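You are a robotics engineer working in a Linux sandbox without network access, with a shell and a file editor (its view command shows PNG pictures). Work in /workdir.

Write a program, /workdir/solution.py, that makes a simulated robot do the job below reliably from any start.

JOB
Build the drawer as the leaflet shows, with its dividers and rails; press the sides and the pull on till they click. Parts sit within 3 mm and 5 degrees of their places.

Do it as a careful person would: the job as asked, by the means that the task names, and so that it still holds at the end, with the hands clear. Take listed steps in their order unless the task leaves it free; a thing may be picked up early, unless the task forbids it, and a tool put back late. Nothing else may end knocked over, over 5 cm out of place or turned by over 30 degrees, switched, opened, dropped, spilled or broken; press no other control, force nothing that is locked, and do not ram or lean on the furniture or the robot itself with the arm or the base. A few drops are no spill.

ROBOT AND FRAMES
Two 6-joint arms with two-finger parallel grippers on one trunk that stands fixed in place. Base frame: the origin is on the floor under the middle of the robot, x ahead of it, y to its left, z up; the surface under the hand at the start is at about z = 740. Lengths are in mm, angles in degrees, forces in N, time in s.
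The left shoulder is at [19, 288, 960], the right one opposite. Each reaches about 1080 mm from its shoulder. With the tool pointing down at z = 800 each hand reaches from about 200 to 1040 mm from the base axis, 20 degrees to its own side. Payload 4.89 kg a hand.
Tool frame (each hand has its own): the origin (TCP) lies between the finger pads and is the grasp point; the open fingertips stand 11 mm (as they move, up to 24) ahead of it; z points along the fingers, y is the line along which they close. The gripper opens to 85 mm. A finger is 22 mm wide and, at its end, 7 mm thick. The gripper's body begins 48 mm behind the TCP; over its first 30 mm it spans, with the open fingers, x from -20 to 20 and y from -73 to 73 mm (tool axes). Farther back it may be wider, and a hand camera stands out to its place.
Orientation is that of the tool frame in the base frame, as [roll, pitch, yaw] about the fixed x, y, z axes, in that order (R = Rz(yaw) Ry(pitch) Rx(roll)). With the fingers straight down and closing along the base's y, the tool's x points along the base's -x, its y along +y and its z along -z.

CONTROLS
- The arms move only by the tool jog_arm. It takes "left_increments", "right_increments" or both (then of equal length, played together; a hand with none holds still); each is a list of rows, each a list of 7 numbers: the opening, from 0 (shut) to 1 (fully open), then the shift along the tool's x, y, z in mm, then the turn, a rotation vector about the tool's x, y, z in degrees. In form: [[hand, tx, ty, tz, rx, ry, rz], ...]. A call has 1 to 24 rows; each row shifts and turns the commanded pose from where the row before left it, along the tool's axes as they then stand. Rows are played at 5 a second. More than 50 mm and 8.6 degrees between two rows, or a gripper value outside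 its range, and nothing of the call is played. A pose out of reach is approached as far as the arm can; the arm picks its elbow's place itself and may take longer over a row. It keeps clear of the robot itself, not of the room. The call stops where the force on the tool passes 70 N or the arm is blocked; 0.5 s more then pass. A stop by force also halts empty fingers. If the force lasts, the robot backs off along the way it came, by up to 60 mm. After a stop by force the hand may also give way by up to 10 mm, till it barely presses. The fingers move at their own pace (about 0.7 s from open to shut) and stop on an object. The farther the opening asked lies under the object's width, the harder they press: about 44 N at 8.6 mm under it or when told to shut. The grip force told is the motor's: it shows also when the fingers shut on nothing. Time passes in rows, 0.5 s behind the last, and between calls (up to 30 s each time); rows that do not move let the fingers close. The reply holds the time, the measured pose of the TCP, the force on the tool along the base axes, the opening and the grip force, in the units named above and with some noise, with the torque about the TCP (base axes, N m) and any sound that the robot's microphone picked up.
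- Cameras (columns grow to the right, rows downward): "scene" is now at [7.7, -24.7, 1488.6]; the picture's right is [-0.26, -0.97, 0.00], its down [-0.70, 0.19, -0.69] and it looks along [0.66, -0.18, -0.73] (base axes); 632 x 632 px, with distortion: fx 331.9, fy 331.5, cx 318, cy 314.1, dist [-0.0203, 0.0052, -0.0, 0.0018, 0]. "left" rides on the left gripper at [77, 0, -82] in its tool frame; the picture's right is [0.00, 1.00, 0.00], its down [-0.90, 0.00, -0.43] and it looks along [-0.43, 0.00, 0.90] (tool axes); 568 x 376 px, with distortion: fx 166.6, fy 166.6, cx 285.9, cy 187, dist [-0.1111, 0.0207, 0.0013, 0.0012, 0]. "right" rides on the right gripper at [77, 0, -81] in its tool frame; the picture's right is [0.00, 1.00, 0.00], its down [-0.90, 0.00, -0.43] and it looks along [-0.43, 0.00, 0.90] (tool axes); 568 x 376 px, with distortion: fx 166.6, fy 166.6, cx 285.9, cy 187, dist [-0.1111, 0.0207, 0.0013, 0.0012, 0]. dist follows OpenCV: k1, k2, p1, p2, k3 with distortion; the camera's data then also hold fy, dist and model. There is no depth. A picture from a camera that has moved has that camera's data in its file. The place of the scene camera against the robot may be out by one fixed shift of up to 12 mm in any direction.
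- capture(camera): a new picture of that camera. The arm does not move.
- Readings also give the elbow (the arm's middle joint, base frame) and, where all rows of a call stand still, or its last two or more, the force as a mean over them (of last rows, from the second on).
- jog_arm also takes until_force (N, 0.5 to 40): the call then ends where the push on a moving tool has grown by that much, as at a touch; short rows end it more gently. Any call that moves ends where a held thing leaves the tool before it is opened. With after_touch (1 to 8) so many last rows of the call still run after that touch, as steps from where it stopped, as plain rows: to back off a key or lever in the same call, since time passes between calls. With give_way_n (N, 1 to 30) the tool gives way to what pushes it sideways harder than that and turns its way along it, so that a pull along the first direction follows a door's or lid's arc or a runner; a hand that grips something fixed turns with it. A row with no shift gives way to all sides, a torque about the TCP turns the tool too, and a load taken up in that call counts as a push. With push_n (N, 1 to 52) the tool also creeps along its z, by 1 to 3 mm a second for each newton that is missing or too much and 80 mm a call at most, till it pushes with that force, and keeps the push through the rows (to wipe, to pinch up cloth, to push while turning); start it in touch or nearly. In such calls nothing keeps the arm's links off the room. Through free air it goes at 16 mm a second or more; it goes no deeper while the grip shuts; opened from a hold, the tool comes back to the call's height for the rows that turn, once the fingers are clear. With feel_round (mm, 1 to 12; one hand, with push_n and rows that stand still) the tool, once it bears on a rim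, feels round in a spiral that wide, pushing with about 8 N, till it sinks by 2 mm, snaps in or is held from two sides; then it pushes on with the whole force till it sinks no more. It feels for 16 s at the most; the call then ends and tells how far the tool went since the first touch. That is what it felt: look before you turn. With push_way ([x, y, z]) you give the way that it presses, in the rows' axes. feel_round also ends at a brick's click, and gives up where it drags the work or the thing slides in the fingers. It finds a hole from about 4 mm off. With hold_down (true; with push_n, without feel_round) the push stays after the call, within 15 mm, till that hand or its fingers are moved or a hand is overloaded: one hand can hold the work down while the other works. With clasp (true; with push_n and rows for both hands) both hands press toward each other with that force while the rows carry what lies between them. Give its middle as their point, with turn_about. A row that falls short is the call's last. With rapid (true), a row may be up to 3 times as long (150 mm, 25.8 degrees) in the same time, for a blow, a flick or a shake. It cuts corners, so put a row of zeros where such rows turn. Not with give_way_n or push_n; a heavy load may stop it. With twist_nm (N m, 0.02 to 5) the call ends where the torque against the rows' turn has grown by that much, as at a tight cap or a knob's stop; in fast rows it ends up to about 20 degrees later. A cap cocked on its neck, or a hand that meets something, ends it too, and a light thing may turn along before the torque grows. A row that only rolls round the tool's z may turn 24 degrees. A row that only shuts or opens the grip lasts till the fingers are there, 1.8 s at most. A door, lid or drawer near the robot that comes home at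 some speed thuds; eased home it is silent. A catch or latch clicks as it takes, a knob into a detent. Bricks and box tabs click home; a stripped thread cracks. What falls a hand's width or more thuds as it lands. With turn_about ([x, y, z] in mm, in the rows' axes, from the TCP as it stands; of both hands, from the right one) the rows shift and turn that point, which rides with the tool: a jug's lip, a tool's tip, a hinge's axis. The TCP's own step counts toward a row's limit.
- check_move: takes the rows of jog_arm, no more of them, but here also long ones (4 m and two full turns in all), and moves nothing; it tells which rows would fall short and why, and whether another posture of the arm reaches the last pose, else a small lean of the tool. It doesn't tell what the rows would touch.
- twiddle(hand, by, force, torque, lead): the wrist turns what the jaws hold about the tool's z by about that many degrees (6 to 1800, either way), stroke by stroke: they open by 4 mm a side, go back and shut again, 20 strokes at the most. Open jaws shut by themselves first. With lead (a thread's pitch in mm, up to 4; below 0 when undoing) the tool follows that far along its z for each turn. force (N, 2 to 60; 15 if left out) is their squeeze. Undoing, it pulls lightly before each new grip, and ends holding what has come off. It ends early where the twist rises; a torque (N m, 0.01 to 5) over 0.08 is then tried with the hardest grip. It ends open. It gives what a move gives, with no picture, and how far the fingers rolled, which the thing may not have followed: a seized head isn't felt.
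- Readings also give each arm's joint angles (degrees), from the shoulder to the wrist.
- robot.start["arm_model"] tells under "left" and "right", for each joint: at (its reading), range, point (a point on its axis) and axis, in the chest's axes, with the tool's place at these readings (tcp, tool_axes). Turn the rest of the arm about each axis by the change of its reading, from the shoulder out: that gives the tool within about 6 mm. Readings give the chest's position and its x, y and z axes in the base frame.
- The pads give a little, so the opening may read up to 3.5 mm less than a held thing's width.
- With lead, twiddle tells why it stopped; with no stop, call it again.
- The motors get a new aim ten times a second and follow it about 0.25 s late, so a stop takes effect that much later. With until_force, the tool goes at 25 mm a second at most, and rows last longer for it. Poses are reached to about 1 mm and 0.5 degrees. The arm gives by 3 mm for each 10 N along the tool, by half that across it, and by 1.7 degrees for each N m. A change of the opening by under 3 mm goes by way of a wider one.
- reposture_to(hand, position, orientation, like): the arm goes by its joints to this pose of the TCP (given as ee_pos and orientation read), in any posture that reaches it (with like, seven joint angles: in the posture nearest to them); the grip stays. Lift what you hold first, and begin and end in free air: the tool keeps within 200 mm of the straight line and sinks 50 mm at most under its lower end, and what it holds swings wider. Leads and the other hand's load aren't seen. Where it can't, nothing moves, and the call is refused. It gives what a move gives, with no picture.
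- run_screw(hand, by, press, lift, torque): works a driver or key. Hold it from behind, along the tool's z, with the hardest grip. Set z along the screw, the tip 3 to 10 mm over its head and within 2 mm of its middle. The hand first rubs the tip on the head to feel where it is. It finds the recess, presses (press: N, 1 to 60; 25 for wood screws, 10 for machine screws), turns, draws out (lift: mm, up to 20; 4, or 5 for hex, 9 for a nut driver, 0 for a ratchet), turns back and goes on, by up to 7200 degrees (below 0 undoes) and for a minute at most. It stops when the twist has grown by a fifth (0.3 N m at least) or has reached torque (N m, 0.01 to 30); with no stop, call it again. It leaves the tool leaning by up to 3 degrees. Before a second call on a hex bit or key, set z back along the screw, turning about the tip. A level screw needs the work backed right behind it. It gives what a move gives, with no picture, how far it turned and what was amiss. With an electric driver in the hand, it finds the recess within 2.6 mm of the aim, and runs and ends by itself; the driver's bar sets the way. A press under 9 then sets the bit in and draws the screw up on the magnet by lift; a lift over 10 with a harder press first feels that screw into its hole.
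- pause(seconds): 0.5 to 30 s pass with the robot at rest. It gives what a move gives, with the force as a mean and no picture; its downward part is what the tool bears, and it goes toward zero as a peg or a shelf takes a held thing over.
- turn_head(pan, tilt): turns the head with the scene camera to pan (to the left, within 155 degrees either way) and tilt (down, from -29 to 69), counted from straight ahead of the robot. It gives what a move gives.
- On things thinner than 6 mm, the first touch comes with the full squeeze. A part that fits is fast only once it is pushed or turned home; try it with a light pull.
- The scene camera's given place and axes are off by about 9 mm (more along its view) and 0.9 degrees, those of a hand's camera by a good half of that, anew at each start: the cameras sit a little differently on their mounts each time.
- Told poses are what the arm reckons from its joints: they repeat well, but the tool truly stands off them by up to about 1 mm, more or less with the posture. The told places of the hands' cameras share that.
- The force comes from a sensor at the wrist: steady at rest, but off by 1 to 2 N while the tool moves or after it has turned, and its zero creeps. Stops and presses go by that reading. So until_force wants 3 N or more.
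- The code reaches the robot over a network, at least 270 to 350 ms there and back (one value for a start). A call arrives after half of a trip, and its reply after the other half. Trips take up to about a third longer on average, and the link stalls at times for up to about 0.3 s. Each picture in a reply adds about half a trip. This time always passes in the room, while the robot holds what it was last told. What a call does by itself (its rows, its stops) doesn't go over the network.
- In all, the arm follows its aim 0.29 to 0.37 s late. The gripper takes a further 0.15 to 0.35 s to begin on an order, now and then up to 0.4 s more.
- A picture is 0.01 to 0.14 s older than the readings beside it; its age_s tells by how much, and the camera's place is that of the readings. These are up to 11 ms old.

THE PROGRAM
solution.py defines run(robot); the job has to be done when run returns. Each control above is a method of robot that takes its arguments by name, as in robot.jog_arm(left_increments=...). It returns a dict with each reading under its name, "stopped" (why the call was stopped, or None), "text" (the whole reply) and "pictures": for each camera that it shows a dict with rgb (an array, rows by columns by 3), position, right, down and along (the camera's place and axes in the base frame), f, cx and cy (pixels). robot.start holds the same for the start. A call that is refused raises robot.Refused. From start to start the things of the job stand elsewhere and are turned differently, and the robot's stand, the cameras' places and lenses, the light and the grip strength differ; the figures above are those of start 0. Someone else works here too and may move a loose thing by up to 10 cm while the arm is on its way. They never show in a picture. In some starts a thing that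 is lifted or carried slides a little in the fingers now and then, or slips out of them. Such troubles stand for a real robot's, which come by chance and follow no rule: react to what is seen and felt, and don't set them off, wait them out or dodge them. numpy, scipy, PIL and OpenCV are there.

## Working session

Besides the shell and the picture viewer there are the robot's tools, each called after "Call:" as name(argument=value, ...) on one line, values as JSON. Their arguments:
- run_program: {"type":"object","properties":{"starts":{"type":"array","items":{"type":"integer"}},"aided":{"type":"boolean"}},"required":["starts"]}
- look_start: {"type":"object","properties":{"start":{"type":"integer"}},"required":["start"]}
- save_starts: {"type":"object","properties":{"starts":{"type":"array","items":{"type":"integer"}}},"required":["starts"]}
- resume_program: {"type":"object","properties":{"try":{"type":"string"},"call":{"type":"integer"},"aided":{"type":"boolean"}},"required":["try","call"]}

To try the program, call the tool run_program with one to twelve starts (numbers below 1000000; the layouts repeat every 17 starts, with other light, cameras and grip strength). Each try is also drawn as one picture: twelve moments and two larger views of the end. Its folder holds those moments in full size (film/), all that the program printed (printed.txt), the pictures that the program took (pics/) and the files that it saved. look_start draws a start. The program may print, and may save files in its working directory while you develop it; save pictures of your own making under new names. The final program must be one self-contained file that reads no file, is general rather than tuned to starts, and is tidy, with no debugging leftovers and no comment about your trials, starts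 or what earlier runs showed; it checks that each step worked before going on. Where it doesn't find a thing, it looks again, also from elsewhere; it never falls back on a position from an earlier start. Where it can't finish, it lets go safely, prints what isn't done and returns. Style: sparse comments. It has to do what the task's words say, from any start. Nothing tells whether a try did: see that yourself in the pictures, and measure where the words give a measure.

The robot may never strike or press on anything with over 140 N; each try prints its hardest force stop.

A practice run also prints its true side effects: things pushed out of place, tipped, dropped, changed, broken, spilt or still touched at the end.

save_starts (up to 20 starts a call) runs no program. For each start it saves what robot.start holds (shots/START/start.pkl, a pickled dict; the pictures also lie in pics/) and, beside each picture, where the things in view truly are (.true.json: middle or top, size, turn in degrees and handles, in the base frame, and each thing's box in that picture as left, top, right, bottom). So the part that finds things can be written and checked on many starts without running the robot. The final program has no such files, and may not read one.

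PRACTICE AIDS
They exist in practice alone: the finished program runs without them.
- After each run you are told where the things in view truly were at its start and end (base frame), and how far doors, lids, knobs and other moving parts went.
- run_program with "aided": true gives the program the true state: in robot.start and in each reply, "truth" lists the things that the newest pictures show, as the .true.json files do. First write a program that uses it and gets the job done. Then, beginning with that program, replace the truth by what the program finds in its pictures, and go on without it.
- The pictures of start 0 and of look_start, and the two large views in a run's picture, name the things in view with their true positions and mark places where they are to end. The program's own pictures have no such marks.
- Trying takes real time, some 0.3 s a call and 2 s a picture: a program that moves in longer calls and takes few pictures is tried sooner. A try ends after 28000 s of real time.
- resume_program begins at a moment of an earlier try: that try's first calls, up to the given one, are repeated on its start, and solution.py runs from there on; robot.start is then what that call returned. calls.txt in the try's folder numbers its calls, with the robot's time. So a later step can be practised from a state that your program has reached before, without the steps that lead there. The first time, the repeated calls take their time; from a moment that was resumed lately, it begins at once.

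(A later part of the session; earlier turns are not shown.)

```bash
cd /workdir && cat dev/src/20_arm.py dev/src/30_plan.py
```

```text
def backed(by):
    return Pose((0, 0, -by))


def aimed(p, yaw, lean=(0, 0)):
    """A tool pose pointing down, turned by yaw, its tip swung toward lean (degrees along x and y)."""
    return Pose(p, turn((lean[1], -lean[0], 0)) @ turn((0, 0, yaw)) @ DOWN)


def yaw_and_lean(pose):
    z = pose.R[:, 2]
    side = np.hypot(z[0], z[1])
    lean = z[:2] * np.degrees(np.arctan2(side, -z[2])) / max(side, 1e-9)
    return Pose(R=turn((-lean[1], lean[0], 0)) @ pose.R @ DOWN).yaw, lean


class Arm:
    def __init__(self, robot, side, sounds):
        self.robot, self.side = robot, side
        start = robot.start
        model = start["arm_model"][side]
        point = np.array(model["point"]) + start["chest position"]
        hinge = np.array(model["axis"][1])
        in_plane = lambda v: np.linalg.norm(v - hinge * (v @ hinge))
        self.base = point[0]
        self.stretch = in_plane(point[3] - point[1]) + in_plane(point[4] - point[3])
        self.offset = (point[6] - point[0]) @ hinge
        self.wrist = np.hypot(*(point[6] - point[5])[:2])
        self.hand = point[5][2] - model["tcp"][2] - start["chest position"][2]
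        self.opening, self.sounds = 1.0, sounds
        self.bench = self.partner = self.hold = self.reply = self.dropped = None
        self.read(start)
        self.mount = self.pose.inv() * told_pose(start["pictures"][side])
        self.camera = Frame(self.mount, Frame.LOOKING)
        self.aim = self.pose

    def read(self, reply):
        get = lambda name: reply[f"{self.side}_{name}"]
        self.pose = Pose(get("ee_pos"), Rotation.from_euler("xyz", get("orientation"), degrees=True).as_matrix())
        self.force, self.gap = np.array(get("force"), float), get("finger_gap")

    def call(self, name, **arguments):
        try:
            self.reply = getattr(self.robot, name)(**arguments)
        except self.robot.Refused as refusal:
            raise Trouble(f"{name} was refused: {refusal}")
        self.sounds.update(re.findall(r"\b(snap|pop)\b", self.reply["text"]))
        for arm in (self, self.partner):
            if f"{arm.side}_ee_pos" in self.reply:
                arm.read(self.reply)
        self.dropped = "left the tool" in (self.reply.get("stopped") or "")
        for arm in (self, self.partner):
            if arm.hold and (self.dropped or arm.gap < arm.hold.width / 2):
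                self.aim, thing = self.pose, arm.unload()
                thing.lost = True
                raise Trouble(f"the {thing.kind.name} slipped out of the fingers")

    def unload(self):
        thing, self.hold = self.hold.thing, None
        thing.local, thing.parent, thing.freedom = self.pose * thing.local, None, ANYHOW
        return thing

    def posture(self, pose):
        """Reach to spare (mm), bearing of the arm's plane, roll of the last joint and the forearm's end."""
        z = pose.R[:, 2]
        w = pose.p - self.hand * z - self.base
        bearing = np.arctan2(w[1], w[0]) - np.arcsin(np.clip(self.offset / np.hypot(w[0], w[1]), -1, 1))
        hinge = np.array([-np.sin(bearing), np.cos(bearing), 0.0])
        out = unit(np.cross(z, hinge))
        forearm = w - self.offset * hinge - self.wrist * out
        roll = np.degrees(np.arctan2(-out @ pose.R[:, 1], -out @ pose.R[:, 0]))
        return self.stretch - np.linalg.norm(forearm), np.degrees(bearing), roll, self.base + forearm

    def room(self, pose):
        """How far the arm stays from the wall at the table's right end."""
        if self.bench is None:
            return np.inf
        points = np.array([self.posture(pose)[3], pose((0, 0, -self.hand)), pose((0, 0, -70)), pose(self.mount.p)])
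        return (self.bench.pose.inv()(points)[:, 0] - (70, 60, 75, 35)).min() + BENCH.shape.size[0] / 2 + 20

    def shadow(self, pose):
        """Points along the arm as seen from above."""
        joints = np.array([self.base, self.posture(pose)[3], pose((0, 0, -self.hand)), pose.p, pose(self.mount.p)])[:, :2]
        return np.concatenate([np.linspace(a, b, 12) for a, b in zip(joints, joints[1:])])

    def strain(self, pose):
        """Grows as the pose nears the end of the reach, the wrist's stop or the wall; infinite beyond them."""
        spare, _, roll, _ = self.posture(pose)
        room = self.room(pose)
        if spare < 8 or abs(roll) > 172 or room < 0 or np.hypot(*(pose.p - self.base)[:2]) < 280:
            return np.inf
        return 10 / spare + 2 / (173 - abs(roll)) + 10 / (room + 3)

    def drawn_in(self, pose, spare=20.0, room=25.0):
        """The pose shifted as little as it takes to be within reach and off the wall."""
        for _ in range(12):
            short, tight = spare - self.posture(pose)[0], room - self.room(pose)
            if short > 0:
                pose = pose.shifted(unit((self.base - pose.p) * [1, 1, 0]) * (short + 0.5))
            elif tight > 0:
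                pose = pose.shifted(self.bench.pose.R[:, 0] * (tight + 0.5))
        return pose

    def leaned(self, pose, spare=8.0):
        """The pose leaned as little as it takes to be within reach."""
        axis = np.cross(unit((pose.p - self.base) * [1, 1, 0]), UP)
        for _ in range(50):
            if self.posture(pose)[0] >= spare:
                break
            pose = Pose(pose.p, turn(axis) @ pose.R)
        return pose

    def unwound(self, pose):
        yaw, lean = yaw_and_lean(pose)
        _, bearing, roll, _ = self.posture(pose)
        return np.r_[pose.p, bearing + roll + wrap(yaw - bearing - roll), lean @ turn((0, 0, yaw))[:2, :2]]

    def route(self, goals, step):
        """Poses from here through the goals, turning the way the wrist's stops allow."""
        poses, here = [], self.aim
        for goal in goals:
            a, b = self.unwound(here), self.unwound(goal)
            angle = abs(b[3] - a[3]) + np.linalg.norm(b[4:] - a[4:])
            n = int(max(1, np.ceil(np.linalg.norm(b[:3] - a[:3]) / step), np.ceil(angle / 7.5)))
            for k in range(1, n):
                v = a + (b - a) * k / n
                poses.append(self.drawn_in(aimed(v[:3], v[3], turn((0, 0, v[3]))[:2, :2] @ v[4:]), 4.0, -5.0))
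            poses.append(goal)
            here = goal
        return poses

    def play(self, poses, **options):
        """Plays the poses as rows; tells whether the arm got through them unstopped."""
        rows, here = [], self.aim
        for pose in poses:
            n = int(np.ceil(max(np.linalg.norm(pose.p - here.p) / 48, np.linalg.norm(turn_of(here.R.T @ pose.R)) / 8.4, 1)))
            between = [here.toward(pose, k / n) for k in range(1, n)]
            for there in between + [pose]:
                step = here.inv() * there
                rows.append(([float(v) for v in (self.opening, *step.p, *turn_of(step.R))], there))
                here = there
        for i in range(0, len(rows), 24):
            batch = rows[i:i + 24]
            self.call("jog_arm", **{f"{self.side}_increments": [r for r, _ in batch]}, **options)
            if self.reply["stopped"] or "out of reach" in self.reply["text"]:
                self.aim = self.pose
                return False
            self.aim = batch[-1][1]
        return True

    def go(self, *goals, step=40.0):
        for _ in range(3):
            done = self.play(self.route(goals, step) + [goals[-1]])
            self.aim = self.pose
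            if self.dropped:
                continue
            if self.reply["stopped"]:
                raise Trouble(f"the {self.side} arm was stopped: {self.reply['stopped']}")
            if done and np.linalg.norm(self.pose.p - goals[-1].p) < 5:
                return
            goals = goals[-1:]
        raise Trouble(f"the {self.side} arm does not get to {goals[-1].p.round()}")

    def travel(self, goal, height):
        """Up to the height if need be, across, and down to the goal."""
        ends = [self.leaned(pose.raised(height - pose.p[2])) if pose.p[2] < height - 2 else None for pose in (self.aim, goal)]
        self.go(*[pose for pose in ends if pose], goal)

    def feel(self, goal, force, step=4.0):
        """Moves straight to the goal unless the hand meets this force; tells whether it got there."""
        here = self.aim
        n = int(np.ceil(np.linalg.norm(goal.p - here.p) / step)) or 1
        return self.play([here.toward(goal, k / n) for k in range(1, n + 1)], until_force=force)

    def stir(self, top, depth, radius, force):
        """Sinks from the top pose in small circles, so that an edge finds its slot; wider ones twist a little too."""
        angles = np.arange(int(depth / 0.22)) * np.pi / 4
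        poses = [Pose(top.p + (radius * np.cos(a), radius * np.sin(a), -depth * a / angles[-1]),
                      turn((0, 0, 0.8 * (radius - STIRS[0]) * np.sin(0.62 * a))) @ top.R) for a in angles]
        return self.play(poses + [top.raised(-depth - k) for k in (0, 1.2, 2.4)], until_force=force)

    def slide(self, shift, push):
        """Moves by the shift while pressing with this force vector."""
        path = [self.aim.shifted(shift * share) for share in np.linspace(0, 1, int(np.linalg.norm(shift) / 8) + 2)]
        force = float(np.linalg.norm(push))
        self.play(path[:1] * 4 + path, push_n=force, push_way=(unit(push) @ self.aim.R).tolist(), until_force=force + 15)
        self.aim = self.pose

    def grip(self, gap, rows=5):
        self.opening = float(np.clip(gap / 85.0, 0, 1))
        self.play([self.aim] * rows)

    def close_on(self, hold):
        """Shuts the fingers; opens them again and says so if they find nothing of the part's width."""
        self.grip(0, 7)
        if not hold.width - 4.5 < self.gap < (hold.gap if hold.scoops else hold.width + 2.5):
            self.grip(hold.gap)
            return False
        return True

    def load(self, hold, pose):
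        self.hold, thing = hold, hold.thing
        thing.local, thing.parent = clamped(thing.kind, self.pose.inv() * pose), Frame.HOLDING

    def park(self):
        self.travel(aimed((self.base[0] + 310, self.base[1], TABLE + 330), 0), TABLE + 260)

    def look(self):
        self.call("capture", camera=self.side)
        view = View(self.reply["pictures"][self.side], self)
        self.aim = self.pose = view.tool
        return view

    def look_from(self, eye, yaw, lean=(0, 0)):
        for _ in range(3):
            pose = aimed((0, 0, 0), yaw, lean)
            pose = pose.shifted(eye - pose(self.mount.p))
            _, y, z = self.bench.pose.inv()(pose.p)
            over_leaflet = max(-y - 50 - 0.65 * z, 0) * (z < 300)
            pose = self.drawn_in(pose.shifted(self.bench.pose.R[:, 1] * over_leaflet))
            roll = self.posture(pose)[2]
            yaw -= roll - np.clip(roll, -160, 160)
        self.travel(pose, TABLE + 190)
        return self.look()


@functools.cache
def gripper_points(gap):
    """Points filling the hand, its fingers and its camera, in the tool's frame."""
    boxes = [around(83, 17, 0, 17, -114, -80), around(0, 42, 0, 42, -100, -80), around(0, 20, 0, 24, -80, -48)]
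    boxes += [around(0, 42, 0, 42, z, z) for z in (-140, -180, -220)]
    tip = min(57.15 * np.sqrt(1 - (gap / 114.3 - 0.087) ** 2) - 32.1, 24)
    levels = -88, -66, -22, -15, tip - 12, tip
    widths = 68, max(66, gap / 2 + 31), gap / 2 + 30, gap / 2 + 13, gap / 2 + 13, gap / 2 + 8
    for z, side in itertools.product({*levels, *np.arange(-84, tip, 4)}, (1, -1)):
        half_x = 11 if z > -15 else 19
        boxes.append((-half_x, half_x, side * gap / 2, side * np.interp(z, levels, widths), z, z))
    spots = lambda a, b: np.linspace(a, b, int(np.ceil(abs(b - a) / 8)) + 1)
    grids = [np.meshgrid(*[spots(*ends) for ends in np.reshape(box, (3, 2))]) for box in boxes]
    return np.concatenate([np.stack(grid, -1).reshape(-1, 3) for grid in grids])


def touches(arm, tool, gap, things, margin=3.0):
    points = tool(gripper_points(gap))
    low = arm.bench.pose.inv()(points[points[:, 2] < TABLE + 1])
    return (low[:, 1] < TABLE_HALF[1] + 4).any() or any(
        within(thing.pose.inv()(points), thing.shape.boxes, margin).any() for thing in things)


def clamped(kind, pose):
    """A part's pose in the tool's frame as the shut pads leave it: centred and, unless it is squat, flat against them."""
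    size, middle, across = kind.shape.size, kind.shape.middle, 1 + np.argmax(np.abs(pose.R[1, 1:]))
    x, y = unit(pose.R[:, 0] * [1, 0, 1]), np.array([0.0, np.sign(pose.R[1, across]), 0.0])
    if size[across] > size[3 - across]:
        y = unit(pose.R[:, across] - x * (x @ pose.R[:, across]))
    R = np.stack([x, y, np.cross(x, y)] if across == 1 else [x, np.cross(y, x), y], 1)
    pinched = np.clip(pose.inv()((0, 0, 12)), *kind.shape.boxes[0].T)
    pinched[across] = middle[across]
    return Pose((pose(pinched) - R @ pinched) * [1, 0, 1] - (R @ middle) * [0, 1, 0], R)


@functools.cache
def shut_grip(kind, grip):
    return clamped(kind, grip.inv()).inv()


@dataclass(eq=False)
class Hold:
    """grip: the tool in the part's frame. place: where the part goes, in the drawer or, to be handed over, in the room."""
    arm: Arm
    thing: Thing
    grip: Pose
    place: Pose
    gap: float
    origin: Pose = None

    @property
    def width(self):
        return self.thing.shape.size[1 + np.argmax(np.abs(self.grip.R[1:, 1]))]

    @property
    def scoops(self):
        """Tells whether the fingers can only shut on the part as it is lifted."""
        return np.abs(self.grip.R[:, 1]).max() < 0.94

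    @property
    def held(self):
        return shut_grip(self.thing.kind, self.grip)


def fits_round(kind, grip, width):
    shut = shut_grip(kind, grip)(gripper_points(width + 3))
    return not (within(shut, kind.shape.boxes[:1]).any() or within(shut, kind.shape.boxes[1:], 3).any())


def pinches(kind, face, spot, pitch, way):
    """Grips from above round a face, as (cost, the tool in the part's frame, opening)."""
    top, width, height = kind.shape.face(face)
    flat = kind.flat or face
    rolls = [roll for roll in (0, 8, -8, 16, -16) if roll == 0 or flat and width * abs(roll) < 40 * height]
    for roll, (depth, play, tight) in itertools.product(rolls, ((20, 20, 0.0), (14, 16, 1.0), (9, 13, 2.5))):
        gap = min(width + play, 85)
        grip = Pose((spot, 0, -depth), turn((roll, 0, 0)) @ turn((0, pitch, 0)) @ turn((0, 0, way)) @ DOWN) * backed(12)
        if flat:
            lowest = min(grip(gripper_points(opening))[:, 2].min() for opening in (width, gap))
            grip = grip.raised(min(height / 4, 3) - height - lowest)
        if fits_round(kind, top * grip, width):
            yield 0.4 * abs(roll) + tight, top * grip, gap


def scoops(kind, face, spot, pitch, way):
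    """Slanting grips with one finger under a long edge of a board that lies with this broad face up."""
    for turned, roll, depth in itertools.product((0, 180), (25, 43), (9, 1)):
        top, width, _ = kind.shape.face(turned)
        up, slant = (1 if (face + turned) % 360 == 270 else -1), np.radians(roll)
        gap = (width + 3 + (depth + 12 + abs(pitch) / 6) * np.sin(slant)) / np.cos(slant) + 2
        edge = top * Pose((spot, -up * width / 2, 0), turn((-up * roll, 0, 0)))
        grip = edge * Pose((0, up * (gap / 2 - 2), -depth), turn((0, pitch, 0)) @ turn((0, 0, way)) @ DOWN) * backed(12)
        if fits_round(kind, grip, width):
            yield 0.05 * roll - 0.3 * depth + 2, grip, gap


@functools.cache
def grips(kind, mount, slack, face=0, pitches=range(-32, 33, 8)):
    """Ways to take a part that has this face up, as (cost, the tool in the part's frame, opening), the handiest first."""
    sort, reach = (pinches, slack) if kind.shape.face(face)[1] < 78 else (scoops, slack + 10)
    result = []
    for way, spot, pitch in itertools.product((0, 180), np.arange(-reach, reach + 1, 10), pitches):
        for cost, grip, gap in sort(kind, face, spot, pitch, way):
            x, _, z = grip.inv()((kind.mark * (1 if way else -1), 0, 0)) - mount.p
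            blind = np.degrees(np.arctan2(x, z)) > 20
            result.append((cost + 2.0 * abs(spot) / (slack + 1) + 0.12 * abs(pitch) + 3 * blind, grip, gap))
    return sorted(result, key=lambda way: way[0])


def direct(step, things, arms, drawer, others):
    """The handiest hold by which one arm can both take a thing and set it in its place."""
    kind, best = step.kind, (np.inf, [])
    for arm, thing, place in itertools.product(arms, things, step.places):
        for cost, grip, gap in grips(kind, arm.mount, kind.slack, uppermost(thing)):
            if cost >= best[0]:
                break
            hold = Hold(arm, thing, grip, place, gap)
            take, put = thing.pose * grip, drawer.pose * place * hold.held
            if max(take.R[2, 2], put.R[2, 2]) < -STEEP:
                cost += sum(arm.strain(pose) for pose in (take, take.raised(50), put, put.raised(step.entries[0] + 30)))
                cost += 0.003 * abs(arm.unwound(take)[3] - arm.unwound(put)[3])
                if cost < best[0] and not any(touches(arm, tool, gap, without(others, thing)) for tool in (take, put)):
                    best = cost, [hold]
    return best[1]


def meeting(holds, spot):
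    """The part's pose at which both hands can hold it, each leaning in from its own side, or None."""
    tools = {hold: hold.held for hold in sorted(holds, key=lambda hold: hold.arm.side)}
    for one, two in (holds, holds[::-1]):
        if within((tools[one].inv() * tools[two])(gripper_points(two.gap)), HAND.shape.boxes, 5).any():
            return None
    left, right = tools.values()
    y = unit(left((0, 0, -200)) - right((0, 0, -200)))
    x = unit(np.cross(left.R[:, 2] + right.R[:, 2], y) + 1e-9)
    between = Pose((left.p + right.p) / 2, np.stack([x, y, np.cross(x, y)], 1))
    for yaw in (0, 20, -20):
        pose = Pose.flat(*spot, np.degrees(np.arctan2(spot[1], spot[0])) + yaw) * between.inv()
        stands = [(hold.arm, pose * tool * backed(by)) for hold, tool in tools.items() for by in (0, 110)]
        if all(arm.strain(tool) < 1 and tool.R[2, 2] < -0.5 for arm, tool in stands):
            return pose
    return None


def usable(arm, thing, pose, others, rise, *choice):
    """The grips by which the arm can hold a thing at this pose and lift it, as (cost, grip, opening)."""
    for cost, grip, gap in grips(thing.kind, arm.mount, *choice):
        tool = pose * grip
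        if tool.R[2, 2] < -STEEP:
            cost += arm.strain(tool) + arm.strain(tool.raised(rise))
            if cost < 14 and not touches(arm, tool, gap, without(others, thing)):
                yield cost, grip, gap


def takes(arm, thing, others, pitches=range(-48, 49, 16)):
    return usable(arm, thing, thing.pose, others, 50, thing.kind.slack or 40, uppermost(thing), pitches)


def relay(step, things, arms, drawer, others, spot):
    """The handiest two holds by which one arm takes a thing and the other, handed it, sets it in its place."""
    pairs = []
    for arm, thing in itertools.product(arms, things):
        firsts = [(cost, Hold(arm, thing, grip, None, gap)) for cost, grip, gap in takes(arm, thing, others)]
        seconds = [(cost, Hold(arm.partner, thing, grip, place, gap)) for place in step.places if firsts
                   for cost, grip, gap in usable(arm.partner, thing, drawer.pose * place, others, step.entries[0] + 30,
                                                 step.kind.slack, 0, range(-32, 33, 16))]
        if seconds:
            apart = lambda spot: cdist(*([spot(hold.held) for _, hold in ways] for ways in (firsts, seconds)))
            fair = (apart(lambda grip: grip.p) > 40) & (apart(lambda grip: grip((0, 0, -200))) > 190)
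            pairs += [(firsts[i][0] + 2 * seconds[j][0], firsts[i][1], seconds[j][1])
                      for i, j in np.argwhere(fair & (apart(lambda grip: grip.R[:, 2]) < 1.72))]
    for _, *holds in sorted(pairs, key=lambda pair: pair[0])[:5000]:
        holds[0].place = meeting(holds, spot)
        if holds[0].place:
            return holds
    return []


def on_table(bench, point):
    x, y, _ = bench.pose.inv()(point)
    return abs(x) < TABLE_HALF[0] - 40 and -70 < y < TABLE_HALF[1] - 16


def clash(thing, others):
    points = thing.pose(thing.shape.points)
    return sum(within(other.pose.inv()(points), other.shape.boxes, -1).sum() for other in others)


def open_ways(thing, others, racked, bench):
    """Level shifts that a thing has room for, each with the thing at rest a little short of there."""
    _, width, height = thing.shape.face(uppermost(thing))
    for bearing in range(0, 360, 30 if 2 * width > height else 180):
        way, stops = turn((0, 0, thing.pose.yaw + bearing))[:, 0], []
        for distance in range(5, 350, 5):
            moved = Thing(thing.kind, thing.pose.shifted(way * distance))
            if clash(moved, others) > clash(thing, others) + 2 or not on_table(bench, moved.pose(thing.shape.middle)):
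                break
            level = levelled(moved)
            stops.append((way * distance, moved if clash(level, others) or overlap(level, racked) else level))
        for k in range(len(stops) - 1, -1, -3):
            yield stops[min(k + 3, len(stops) - 1)][0], stops[k][1]


def dragging(thing, shift, arms, others):
    """The handiest way to drag a thing by this shift with shut fingers on its top, as (arm, tool), or None."""
    top, best = thing.pose * thing.shape.face(uppermost(thing))[0], (np.inf, None)
    leans = [(0, 0)] + [lean * turn((0, 0, top.yaw + bearing))[:2, 0] for lean in (8, 16, 30) for bearing in range(0, 360, 90)]
    spots = np.array(list(itertools.product((0, 0.25, -0.25), (0, 5, -5), (0,))))
    for arm, spot, yaw, lean in itertools.product(arms, spots, range(0, 360, 90), leans):
        tip = top(spot * (thing.shape.size[0], 1, 1))
        tool, cost = aimed(tip, top.yaw + yaw, lean) * backed(24), np.abs(spot) @ (8, 0.1, 0) + 0.1 * np.linalg.norm(lean)
        if cost < best[0] and on_table(arm.bench, tip + shift):
            path = [tool.shifted(shift * share + 3 * UP) for share in np.linspace(0, 1, int(np.linalg.norm(shift) / 20) + 2)]
            cost += arm.strain(path[0]) + arm.strain(path[-1]) + arm.strain(tool.raised(50))
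            if cost < best[0] and not any(touches(arm, pose, 0, others, 5) for pose in path):
                best = cost, (arm, tool)
    return best[1]


def lookout(arm, worker, tool, part, others):
    """Where the idle hand best stands to see the face of a part that the worker's tool holds at this pose."""
    target, busy, best = part((0, 0, -30)), worker.shadow(tool), (np.inf, None)
    for bearing, way, (far, high, lean) in itertools.product(
            range(0, 360, 10), (90, -90), ((270, 190, 15), (320, 220, 15), (380, 230, 22))):
        out = turn((0, 0, bearing))[:, 0]
        pose = aimed((0, 0, 0), bearing + way, -lean * out[:2])
        pose = pose.shifted(target + far * out + high * UP - pose(arm.mount.p))
        apart = np.linalg.norm(arm.shadow(pose)[:, None] - busy, axis=2).min()
        cost = arm.strain(pose) + far / 100 + 4 * (out @ part.R[:, 0]) ** 4 + 60 / max(apart - 170, 1e-3)
        if cost < best[0] and not touches(arm, pose, 85, others, 30):
            best = cost, pose
    if not best[1]:
        raise Trouble(f"the {arm.side} hand finds no place to look on from")
    return best[1]
```

```bash
cd /workdir && sed -n 1,260p dev/src/40_job.py
```

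```text
class Job:
    def __init__(self, robot):
        self.robot, self.sounds = robot, set()
        self.arms = left, right = [Arm(robot, side, self.sounds) for side in ("left", "right")]
        left.partner, right.partner = right, left
        self.active = right
        self.bench = self.drawer = self.grey = self.post = None
        self.loose, self.built, self.racked = [], [], []
        self.bumps, self.dragged, self.guesses = [], [], {}
        self.todo = list(LEAFLET)
        self.dice = np.random.default_rng(0)

    @property
    def assembly(self):
        return [self.drawer, *self.built]

    @property
    def standing(self):
        return self.assembly + [thing for thing in self.loose if thing.parent is None]

    @property
    def meeting_spot(self):
        """The point above the table's front half that is nearest to both shoulders."""
        spots = self.bench.pose(row(range(-450, 451, 10), 170, 300))
        return spots[cdist(spots, [arm.base for arm in self.arms]).max(1).argmin()]

    def height(self, hanging=25):
        """Where the hand travels so that what hangs below it clears everything."""
        return max(thing.pose(thing.shape.points)[:, 2].max() for thing in self.standing) + hanging + 25

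    def use(self, arm):
        if self.active is not arm:
            self.active.park()
        self.active = arm

    def missing(self, thing, complaint="is not where it was seen"):
        thing.lost = True
        return Trouble(f"the {thing.kind.name} {complaint}")

    # Finding things

    def find_bottom(self, views, area, half, cell):
        for pose in outlines(views[:1], area, half, BOTTOM.tops[0], BOTTOM.shape.size, 6, cell):
            ways = [pose * Pose.flat(0, 0, 0, yaw) for yaw in (0, 90, 180, 270)]
            scores = [greenness(views, way) for way in ways]
            if max(scores) > 0.08:
                return Thing(BOTTOM, ways[np.argmax(scores)])
        return None

    def overview(self):
        """Finds the table and the drawer's bottom with the head's camera."""
        for arm in self.arms:
            arm.park()
        pan, tilt = self.robot.start["head pan, tilt"]
        for aside in (0, 20, -20):
            self.robot.turn_head(pan=pan + aside, tilt=tilt)
            view = View(self.robot.capture(camera="scene")["pictures"]["scene"])
            ahead = view.pose.p + view.pose.R[:, 2] * (TABLE - view.pose.p[2]) / view.pose.R[2, 2]
            pose = outlines([view], Pose(ahead), (800, 800), TABLE, BENCH.shape.size, 1, 14.0)[0]
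            self.bench = Thing(BENCH, pose if pose.R[:, 1] @ pose.p < 0 else pose * HALF_TURN)
            fit([view], [self.bench], {self.bench: LEVEL}, reaches=(6, 4, 3))
            self.drawer = self.find_bottom([view], self.bench.pose, (500, 340), 5.0)
            if self.drawer:
                for arm in self.arms:
                    arm.bench = self.bench
                return
        raise Trouble("the drawer's bottom is nowhere to be seen")

    def calibrate(self, arm):
        """Finds how the hand's camera truly sits, from views of the bottom at several turns of the wrist."""
        middle, arm.camera.local = self.drawer.pose.p, arm.mount
        bearing = arm.posture(aimed(middle, 0))[1]
        axes = turn((0, 0, bearing))
        views = [arm.look_from(middle + axes @ offset, bearing + roll, axes[:2, 0] * lean) for offset, roll, lean in (
            ((-30, 0, 340), 0, 0), ((0, 60, 255), -100, 0), ((30, -70, 370), -140, 0), ((-130, 0, 295), 0, 22),
            ((0, -60, 265), 100, 0), ((-40, 70, 370), 140, 0))]
        bottom = self.find_bottom(views, self.drawer.pose, (230, 230), 3.0)
        if not bottom:
            raise self.missing(self.drawer)
        fit(views, [bottom], {bottom: LEVEL, arm.camera: (4, 4, 6, 0.5, 0.5, 0.5)},
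            reaches=(14, 11, 9, 9, 6, 6, 4, 3, 2, 1.5, 1))
        if min(support([view], bottom) for view in views) < 0.45:
            raise Trouble("the views of the bottom disagree")
        spots = bottom.pose([(x, y, 0) for x in (-80, 0, 80) for y in (-70, -10, 70)])
        self.drawer.local = bottom.local
        self.grey = np.median(np.concatenate([view.colours(spots) for view in views]), 0) + 4
        return views

    def look_over(self, arm, scatter=0):
        """Views of this arm's half of the table."""
        self.use(arm)
        arm.opening = 1.0
        eyes = np.array([(130, -60, 350), (260, 230, 370), (440, 130, 380), (330, 0, 330)]) * (np.sign(arm.base[1]), 1, 1)
        return [arm.look_from(self.bench.pose(eye + self.dice.uniform(-scatter, scatter, 3)), self.bench.pose.yaw - 90)
                for eye in eyes]

    def list_parts(self, views):
        for kind in PARTS:
            count = sum(step.kind is kind for step in self.todo) - len(self.candidates(kind))
            if count > 0:
                self.loose += find(kind, count, views, self.bench.pose, TABLE_HALF, self.standing, self.grey)

    def survey(self):
        """Calibrates both hands' cameras, and finds the table's edges and the loose parts with them."""
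        views, rough = [], self.drawer.pose.p
        for arm in self.arms:
            self.use(arm)
            views += self.calibrate(arm) + self.look_over(arm)
        self.loose, before, fits = [], self.bench.local, []
        self.list_parts(views)
        self.racked = [Thing(thing.kind, thing.local) for thing in self.loose if not thing.kind.flat]
        for self.bench.local in (before, before.shifted(self.drawer.pose.p - rough)):
            fit(views, [self.bench], {self.bench: LEVEL}, self.standing, reaches=(8, 5, 3, 2))
            fits.append((support(views, self.bench, self.standing), self.bench.local))
        self.bench.local = max(fits, key=lambda pair: pair[0])[1]

    def review(self, views, things):
        """Fits these loose things anew, and forgets those that the views do not bear out."""
        for thing in things:
            others = without(self.standing, thing)
            refit(thing, views, others)
            if support(views, thing, others) < 0.25:
                self.loose.remove(thing)

    def search_table(self, kind):
        views = [view for arm in self.arms for view in self.look_over(arm, 50)]
        self.review(views, list(self.loose))
        self.list_parts(views)
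        if not self.candidates(kind):
            self.seek(kind, views, 0, TABLE_HALF[0])

    def seek(self, kind, views, x, half_length):
        """Lists the likeliest part of this kind on a stretch of the table in front of the leaflet, however it lies."""
        half = half_length, (TABLE_HALF[1] + 50 - LEAFLET_FOOT) / 2
        area = self.bench.pose * Pose((x, LEAFLET_FOOT + half[1], 0))
        self.loose += filter(None, [seek(kind, views, area, half, self.standing, self.grey, self.guesses.get(kind, ()))])

    def candidates(self, kind):
        return [thing for thing in self.loose if thing.kind is kind]

    def look_round(self, thing):
        """Views from all round where the thing was last seen, with that spot of the table."""
        spot = Pose((*thing.pose.p[:2], TABLE), self.bench.pose.R)
        arm = min(self.arms, key=lambda arm: np.linalg.norm(arm.base - spot.p))
        self.use(arm)
        arm.opening = 1.0
        eyes = (-150, -60, 300), (-130, 150, 310), (0, 40, 350), (130, 150, 310), (150, -60, 300)
        return [arm.look_from(spot(eye + self.dice.uniform(-25, 25, 3)), self.bench.pose.yaw - 90) for eye in eyes], spot

    def search(self, thing, step):
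        views, spot = self.look_round(thing)
        self.loose.remove(thing)
        self.review(views, [other for other in self.loose if np.linalg.norm(other.pose.p - spot.p) < 220])
        self.guesses[thing.kind] = thing.pose, self.drawer.pose * step.place
        self.seek(thing.kind, views, self.bench.pose.inv()(spot.p)[0], 380)

    def relocate(self):
        """Finds the drawer again by the outlines of its first parts."""
        drawer, (views, spot) = self.drawer, self.look_round(self.drawer)
        before, poses, fits = drawer.pose, [drawer.pose], []
        for part in self.assembly[:3]:
            for pose in outlines(views, spot, (320, 320), part.pose.p[2], part.shape.size, 4):
                poses += [pose * Pose.flat(0, 0, 0, yaw) * part.pose.inv() * before for yaw in (0, 90, 180, 270)]
        for pose in poses:
            if abs(wrap(pose.yaw - before.yaw)) < 50 and np.linalg.norm(pose.p - before.p) < 200:
                drawer.local = pose
                fit(views, self.assembly, {drawer: LEVEL}, reaches=(8, 5, 3, 2, 1.5))
                fits.append((overall(views, self.assembly), drawer.local))
        score, pose = max(fits, key=lambda pair: pair[0])
        drawer.local, drawer.lost = (pose, False) if score > 0.35 else (before, True)
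        if drawer.lost:
            raise self.missing(drawer, "is nowhere to be seen")

    # Taking and setting down

    def plan(self, step, things, others):
        scene = step, things, self.arms, self.drawer, others + self.bumps
        return direct(*scene) or relay(*scene, self.meeting_spot)

    def confirm(self, thing, views, fresh, least, *shifts):
        others, before = without(self.standing, thing), thing.pose
        refit(thing, views, others, *shifts)
        if np.linalg.norm(thing.pose.p - before.p) > 18 or max(support([view], thing, others) for view in fresh) < least:
            thing.local = before
            raise self.missing(thing)

    def take(self, hold):
        arm, thing = hold.arm, hold.thing
        self.use(arm)
        arm.opening = 1.0
        yaw = yaw_and_lean(thing.pose * hold.grip)[0]
        eyes = [thing.pose.p + turn((0, 0, yaw)) @ (-40, aside, 250) for aside in (-110, 110)]
        views = [arm.look_from(eye, yaw) for eye in sorted(eyes, key=lambda eye: np.linalg.norm(eye - arm.aim.p))]
        self.confirm(thing, views, views, 0.38)
        arm.opening = hold.gap / 85
        arm.travel(thing.pose * hold.grip * backed(50), self.height())
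        views.append(arm.look())
        self.confirm(thing, views, views[-1:], 0.22, (0,))
        if not arm.feel(thing.pose * hold.grip, 10):
            self.bumps += [Thing(BUMP, arm.pose * Pose((0, side * (hold.gap / 2 + 4), 24))) for side in (1, -1)]
            raise self.missing(thing, "has something in the fingers' way")
        if not arm.close_on(hold):
            raise self.missing(thing, "did not get between the fingers")
        hold.origin = None if hold.scoops else thing.pose
        arm.load(hold, thing.pose)
        arm.go(arm.aim.raised(48), step=12)

    def locate(self, thing, own, side, others):
        """Fits the held part's pose in the fingers to the views of both hands."""
        before, fits = thing.local, []
        freedom = (3, 1, 3, 2 if thing.kind is PULL else 0.1, 2, 1) if abs(before.R[1, 1]) > 0.7 else (3, 3, 1, 3, 1, 2)

        def settle(starts, doubt=0.0):
            for thing.local in starts:
                fit([own, side], [thing], {thing: freedom}, others, (4, 2.5, 1.5, 1))
                fits.append(([support([view], thing, others) - doubt for view in (own, side)], thing.local))
            return max(fits, key=lambda pair: sum(pair[0]))

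        for slides, pitches in ((range(-4, 13, 4), range(-6, 7, 2)), (range(-8, 21, 4), range(-40, 41, 2))):
            tries = []
            for slide, pitch in itertools.product(slides, pitches):
                thing.local = Pose((0, 0, 12 + slide), turn((0, pitch, 0))) * backed(12) * before
                tries.append((support([side], thing, others, 2.5) - 0.001 * (abs(slide) + 2 * abs(pitch)), thing.local))
            best = settle([before] + [local for _, local in sorted(tries, key=lambda pair: -pair[0])[:3]])[1]
            scores, thing.local = settle([best * Pose(shift) for shift in (*row((-6, -3, 3, 6)), (0, -1.5, 0), (0, 1.5, 0))], 0.035)
            if scores[1] > 0.42:
                break
        if sum(scores) < 0.5:
            thing.local = before
            raise Trouble(f"the {thing.kind.name} cannot be made out in the fingers")

    def hand_over(self, giving, taking):
        giver, taker, thing = giving.arm, taking.arm, giving.thing
        target = lambda: giver.pose * thing.local * taking.grip
        giver.travel(giving.place * thing.local.inv(), self.height(thing.shape.size[2] + 15))
        taker.opening = taking.gap / 85
        for distance in (110, 55):
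            taker.go(target() * backed(distance))
            own, side = giver.look(), taker.look()
            side.holder, side.screens = own.hand, [Thing(HAND, Pose(), own.hand)]
            self.locate(thing, own, side, [])
        if not (taker.feel(target(), 10) and taker.close_on(taking)):
            taker.go(taker.aim * backed(110))
            raise Trouble(f"the {taker.side} hand does not get hold of the {thing.kind.name}")
        taker.load(taking, giver.unload().pose)
        giver.grip(giving.gap)
        giver.go(giver.aim * backed(110), step=20)
        self.use(taker)

    def drag(self, thing, shift, arm, tool):
        top = thing.pose * thing.shape.face(uppermost(thing))[0]
        self.dragged.append((thing.pose.p, unit(shift)))
        self.use(arm)
        arm.opening = 0.0
        arm.travel(tool.raised(20), self.height())
        if not arm.feel(tool.raised(-15), 4, 2):
            arm.slide(shift, -18 * top.R[:, 2])
            thing.local = thing.local.shifted((arm.pose.p - tool.p) * (1, 1, 0))
```

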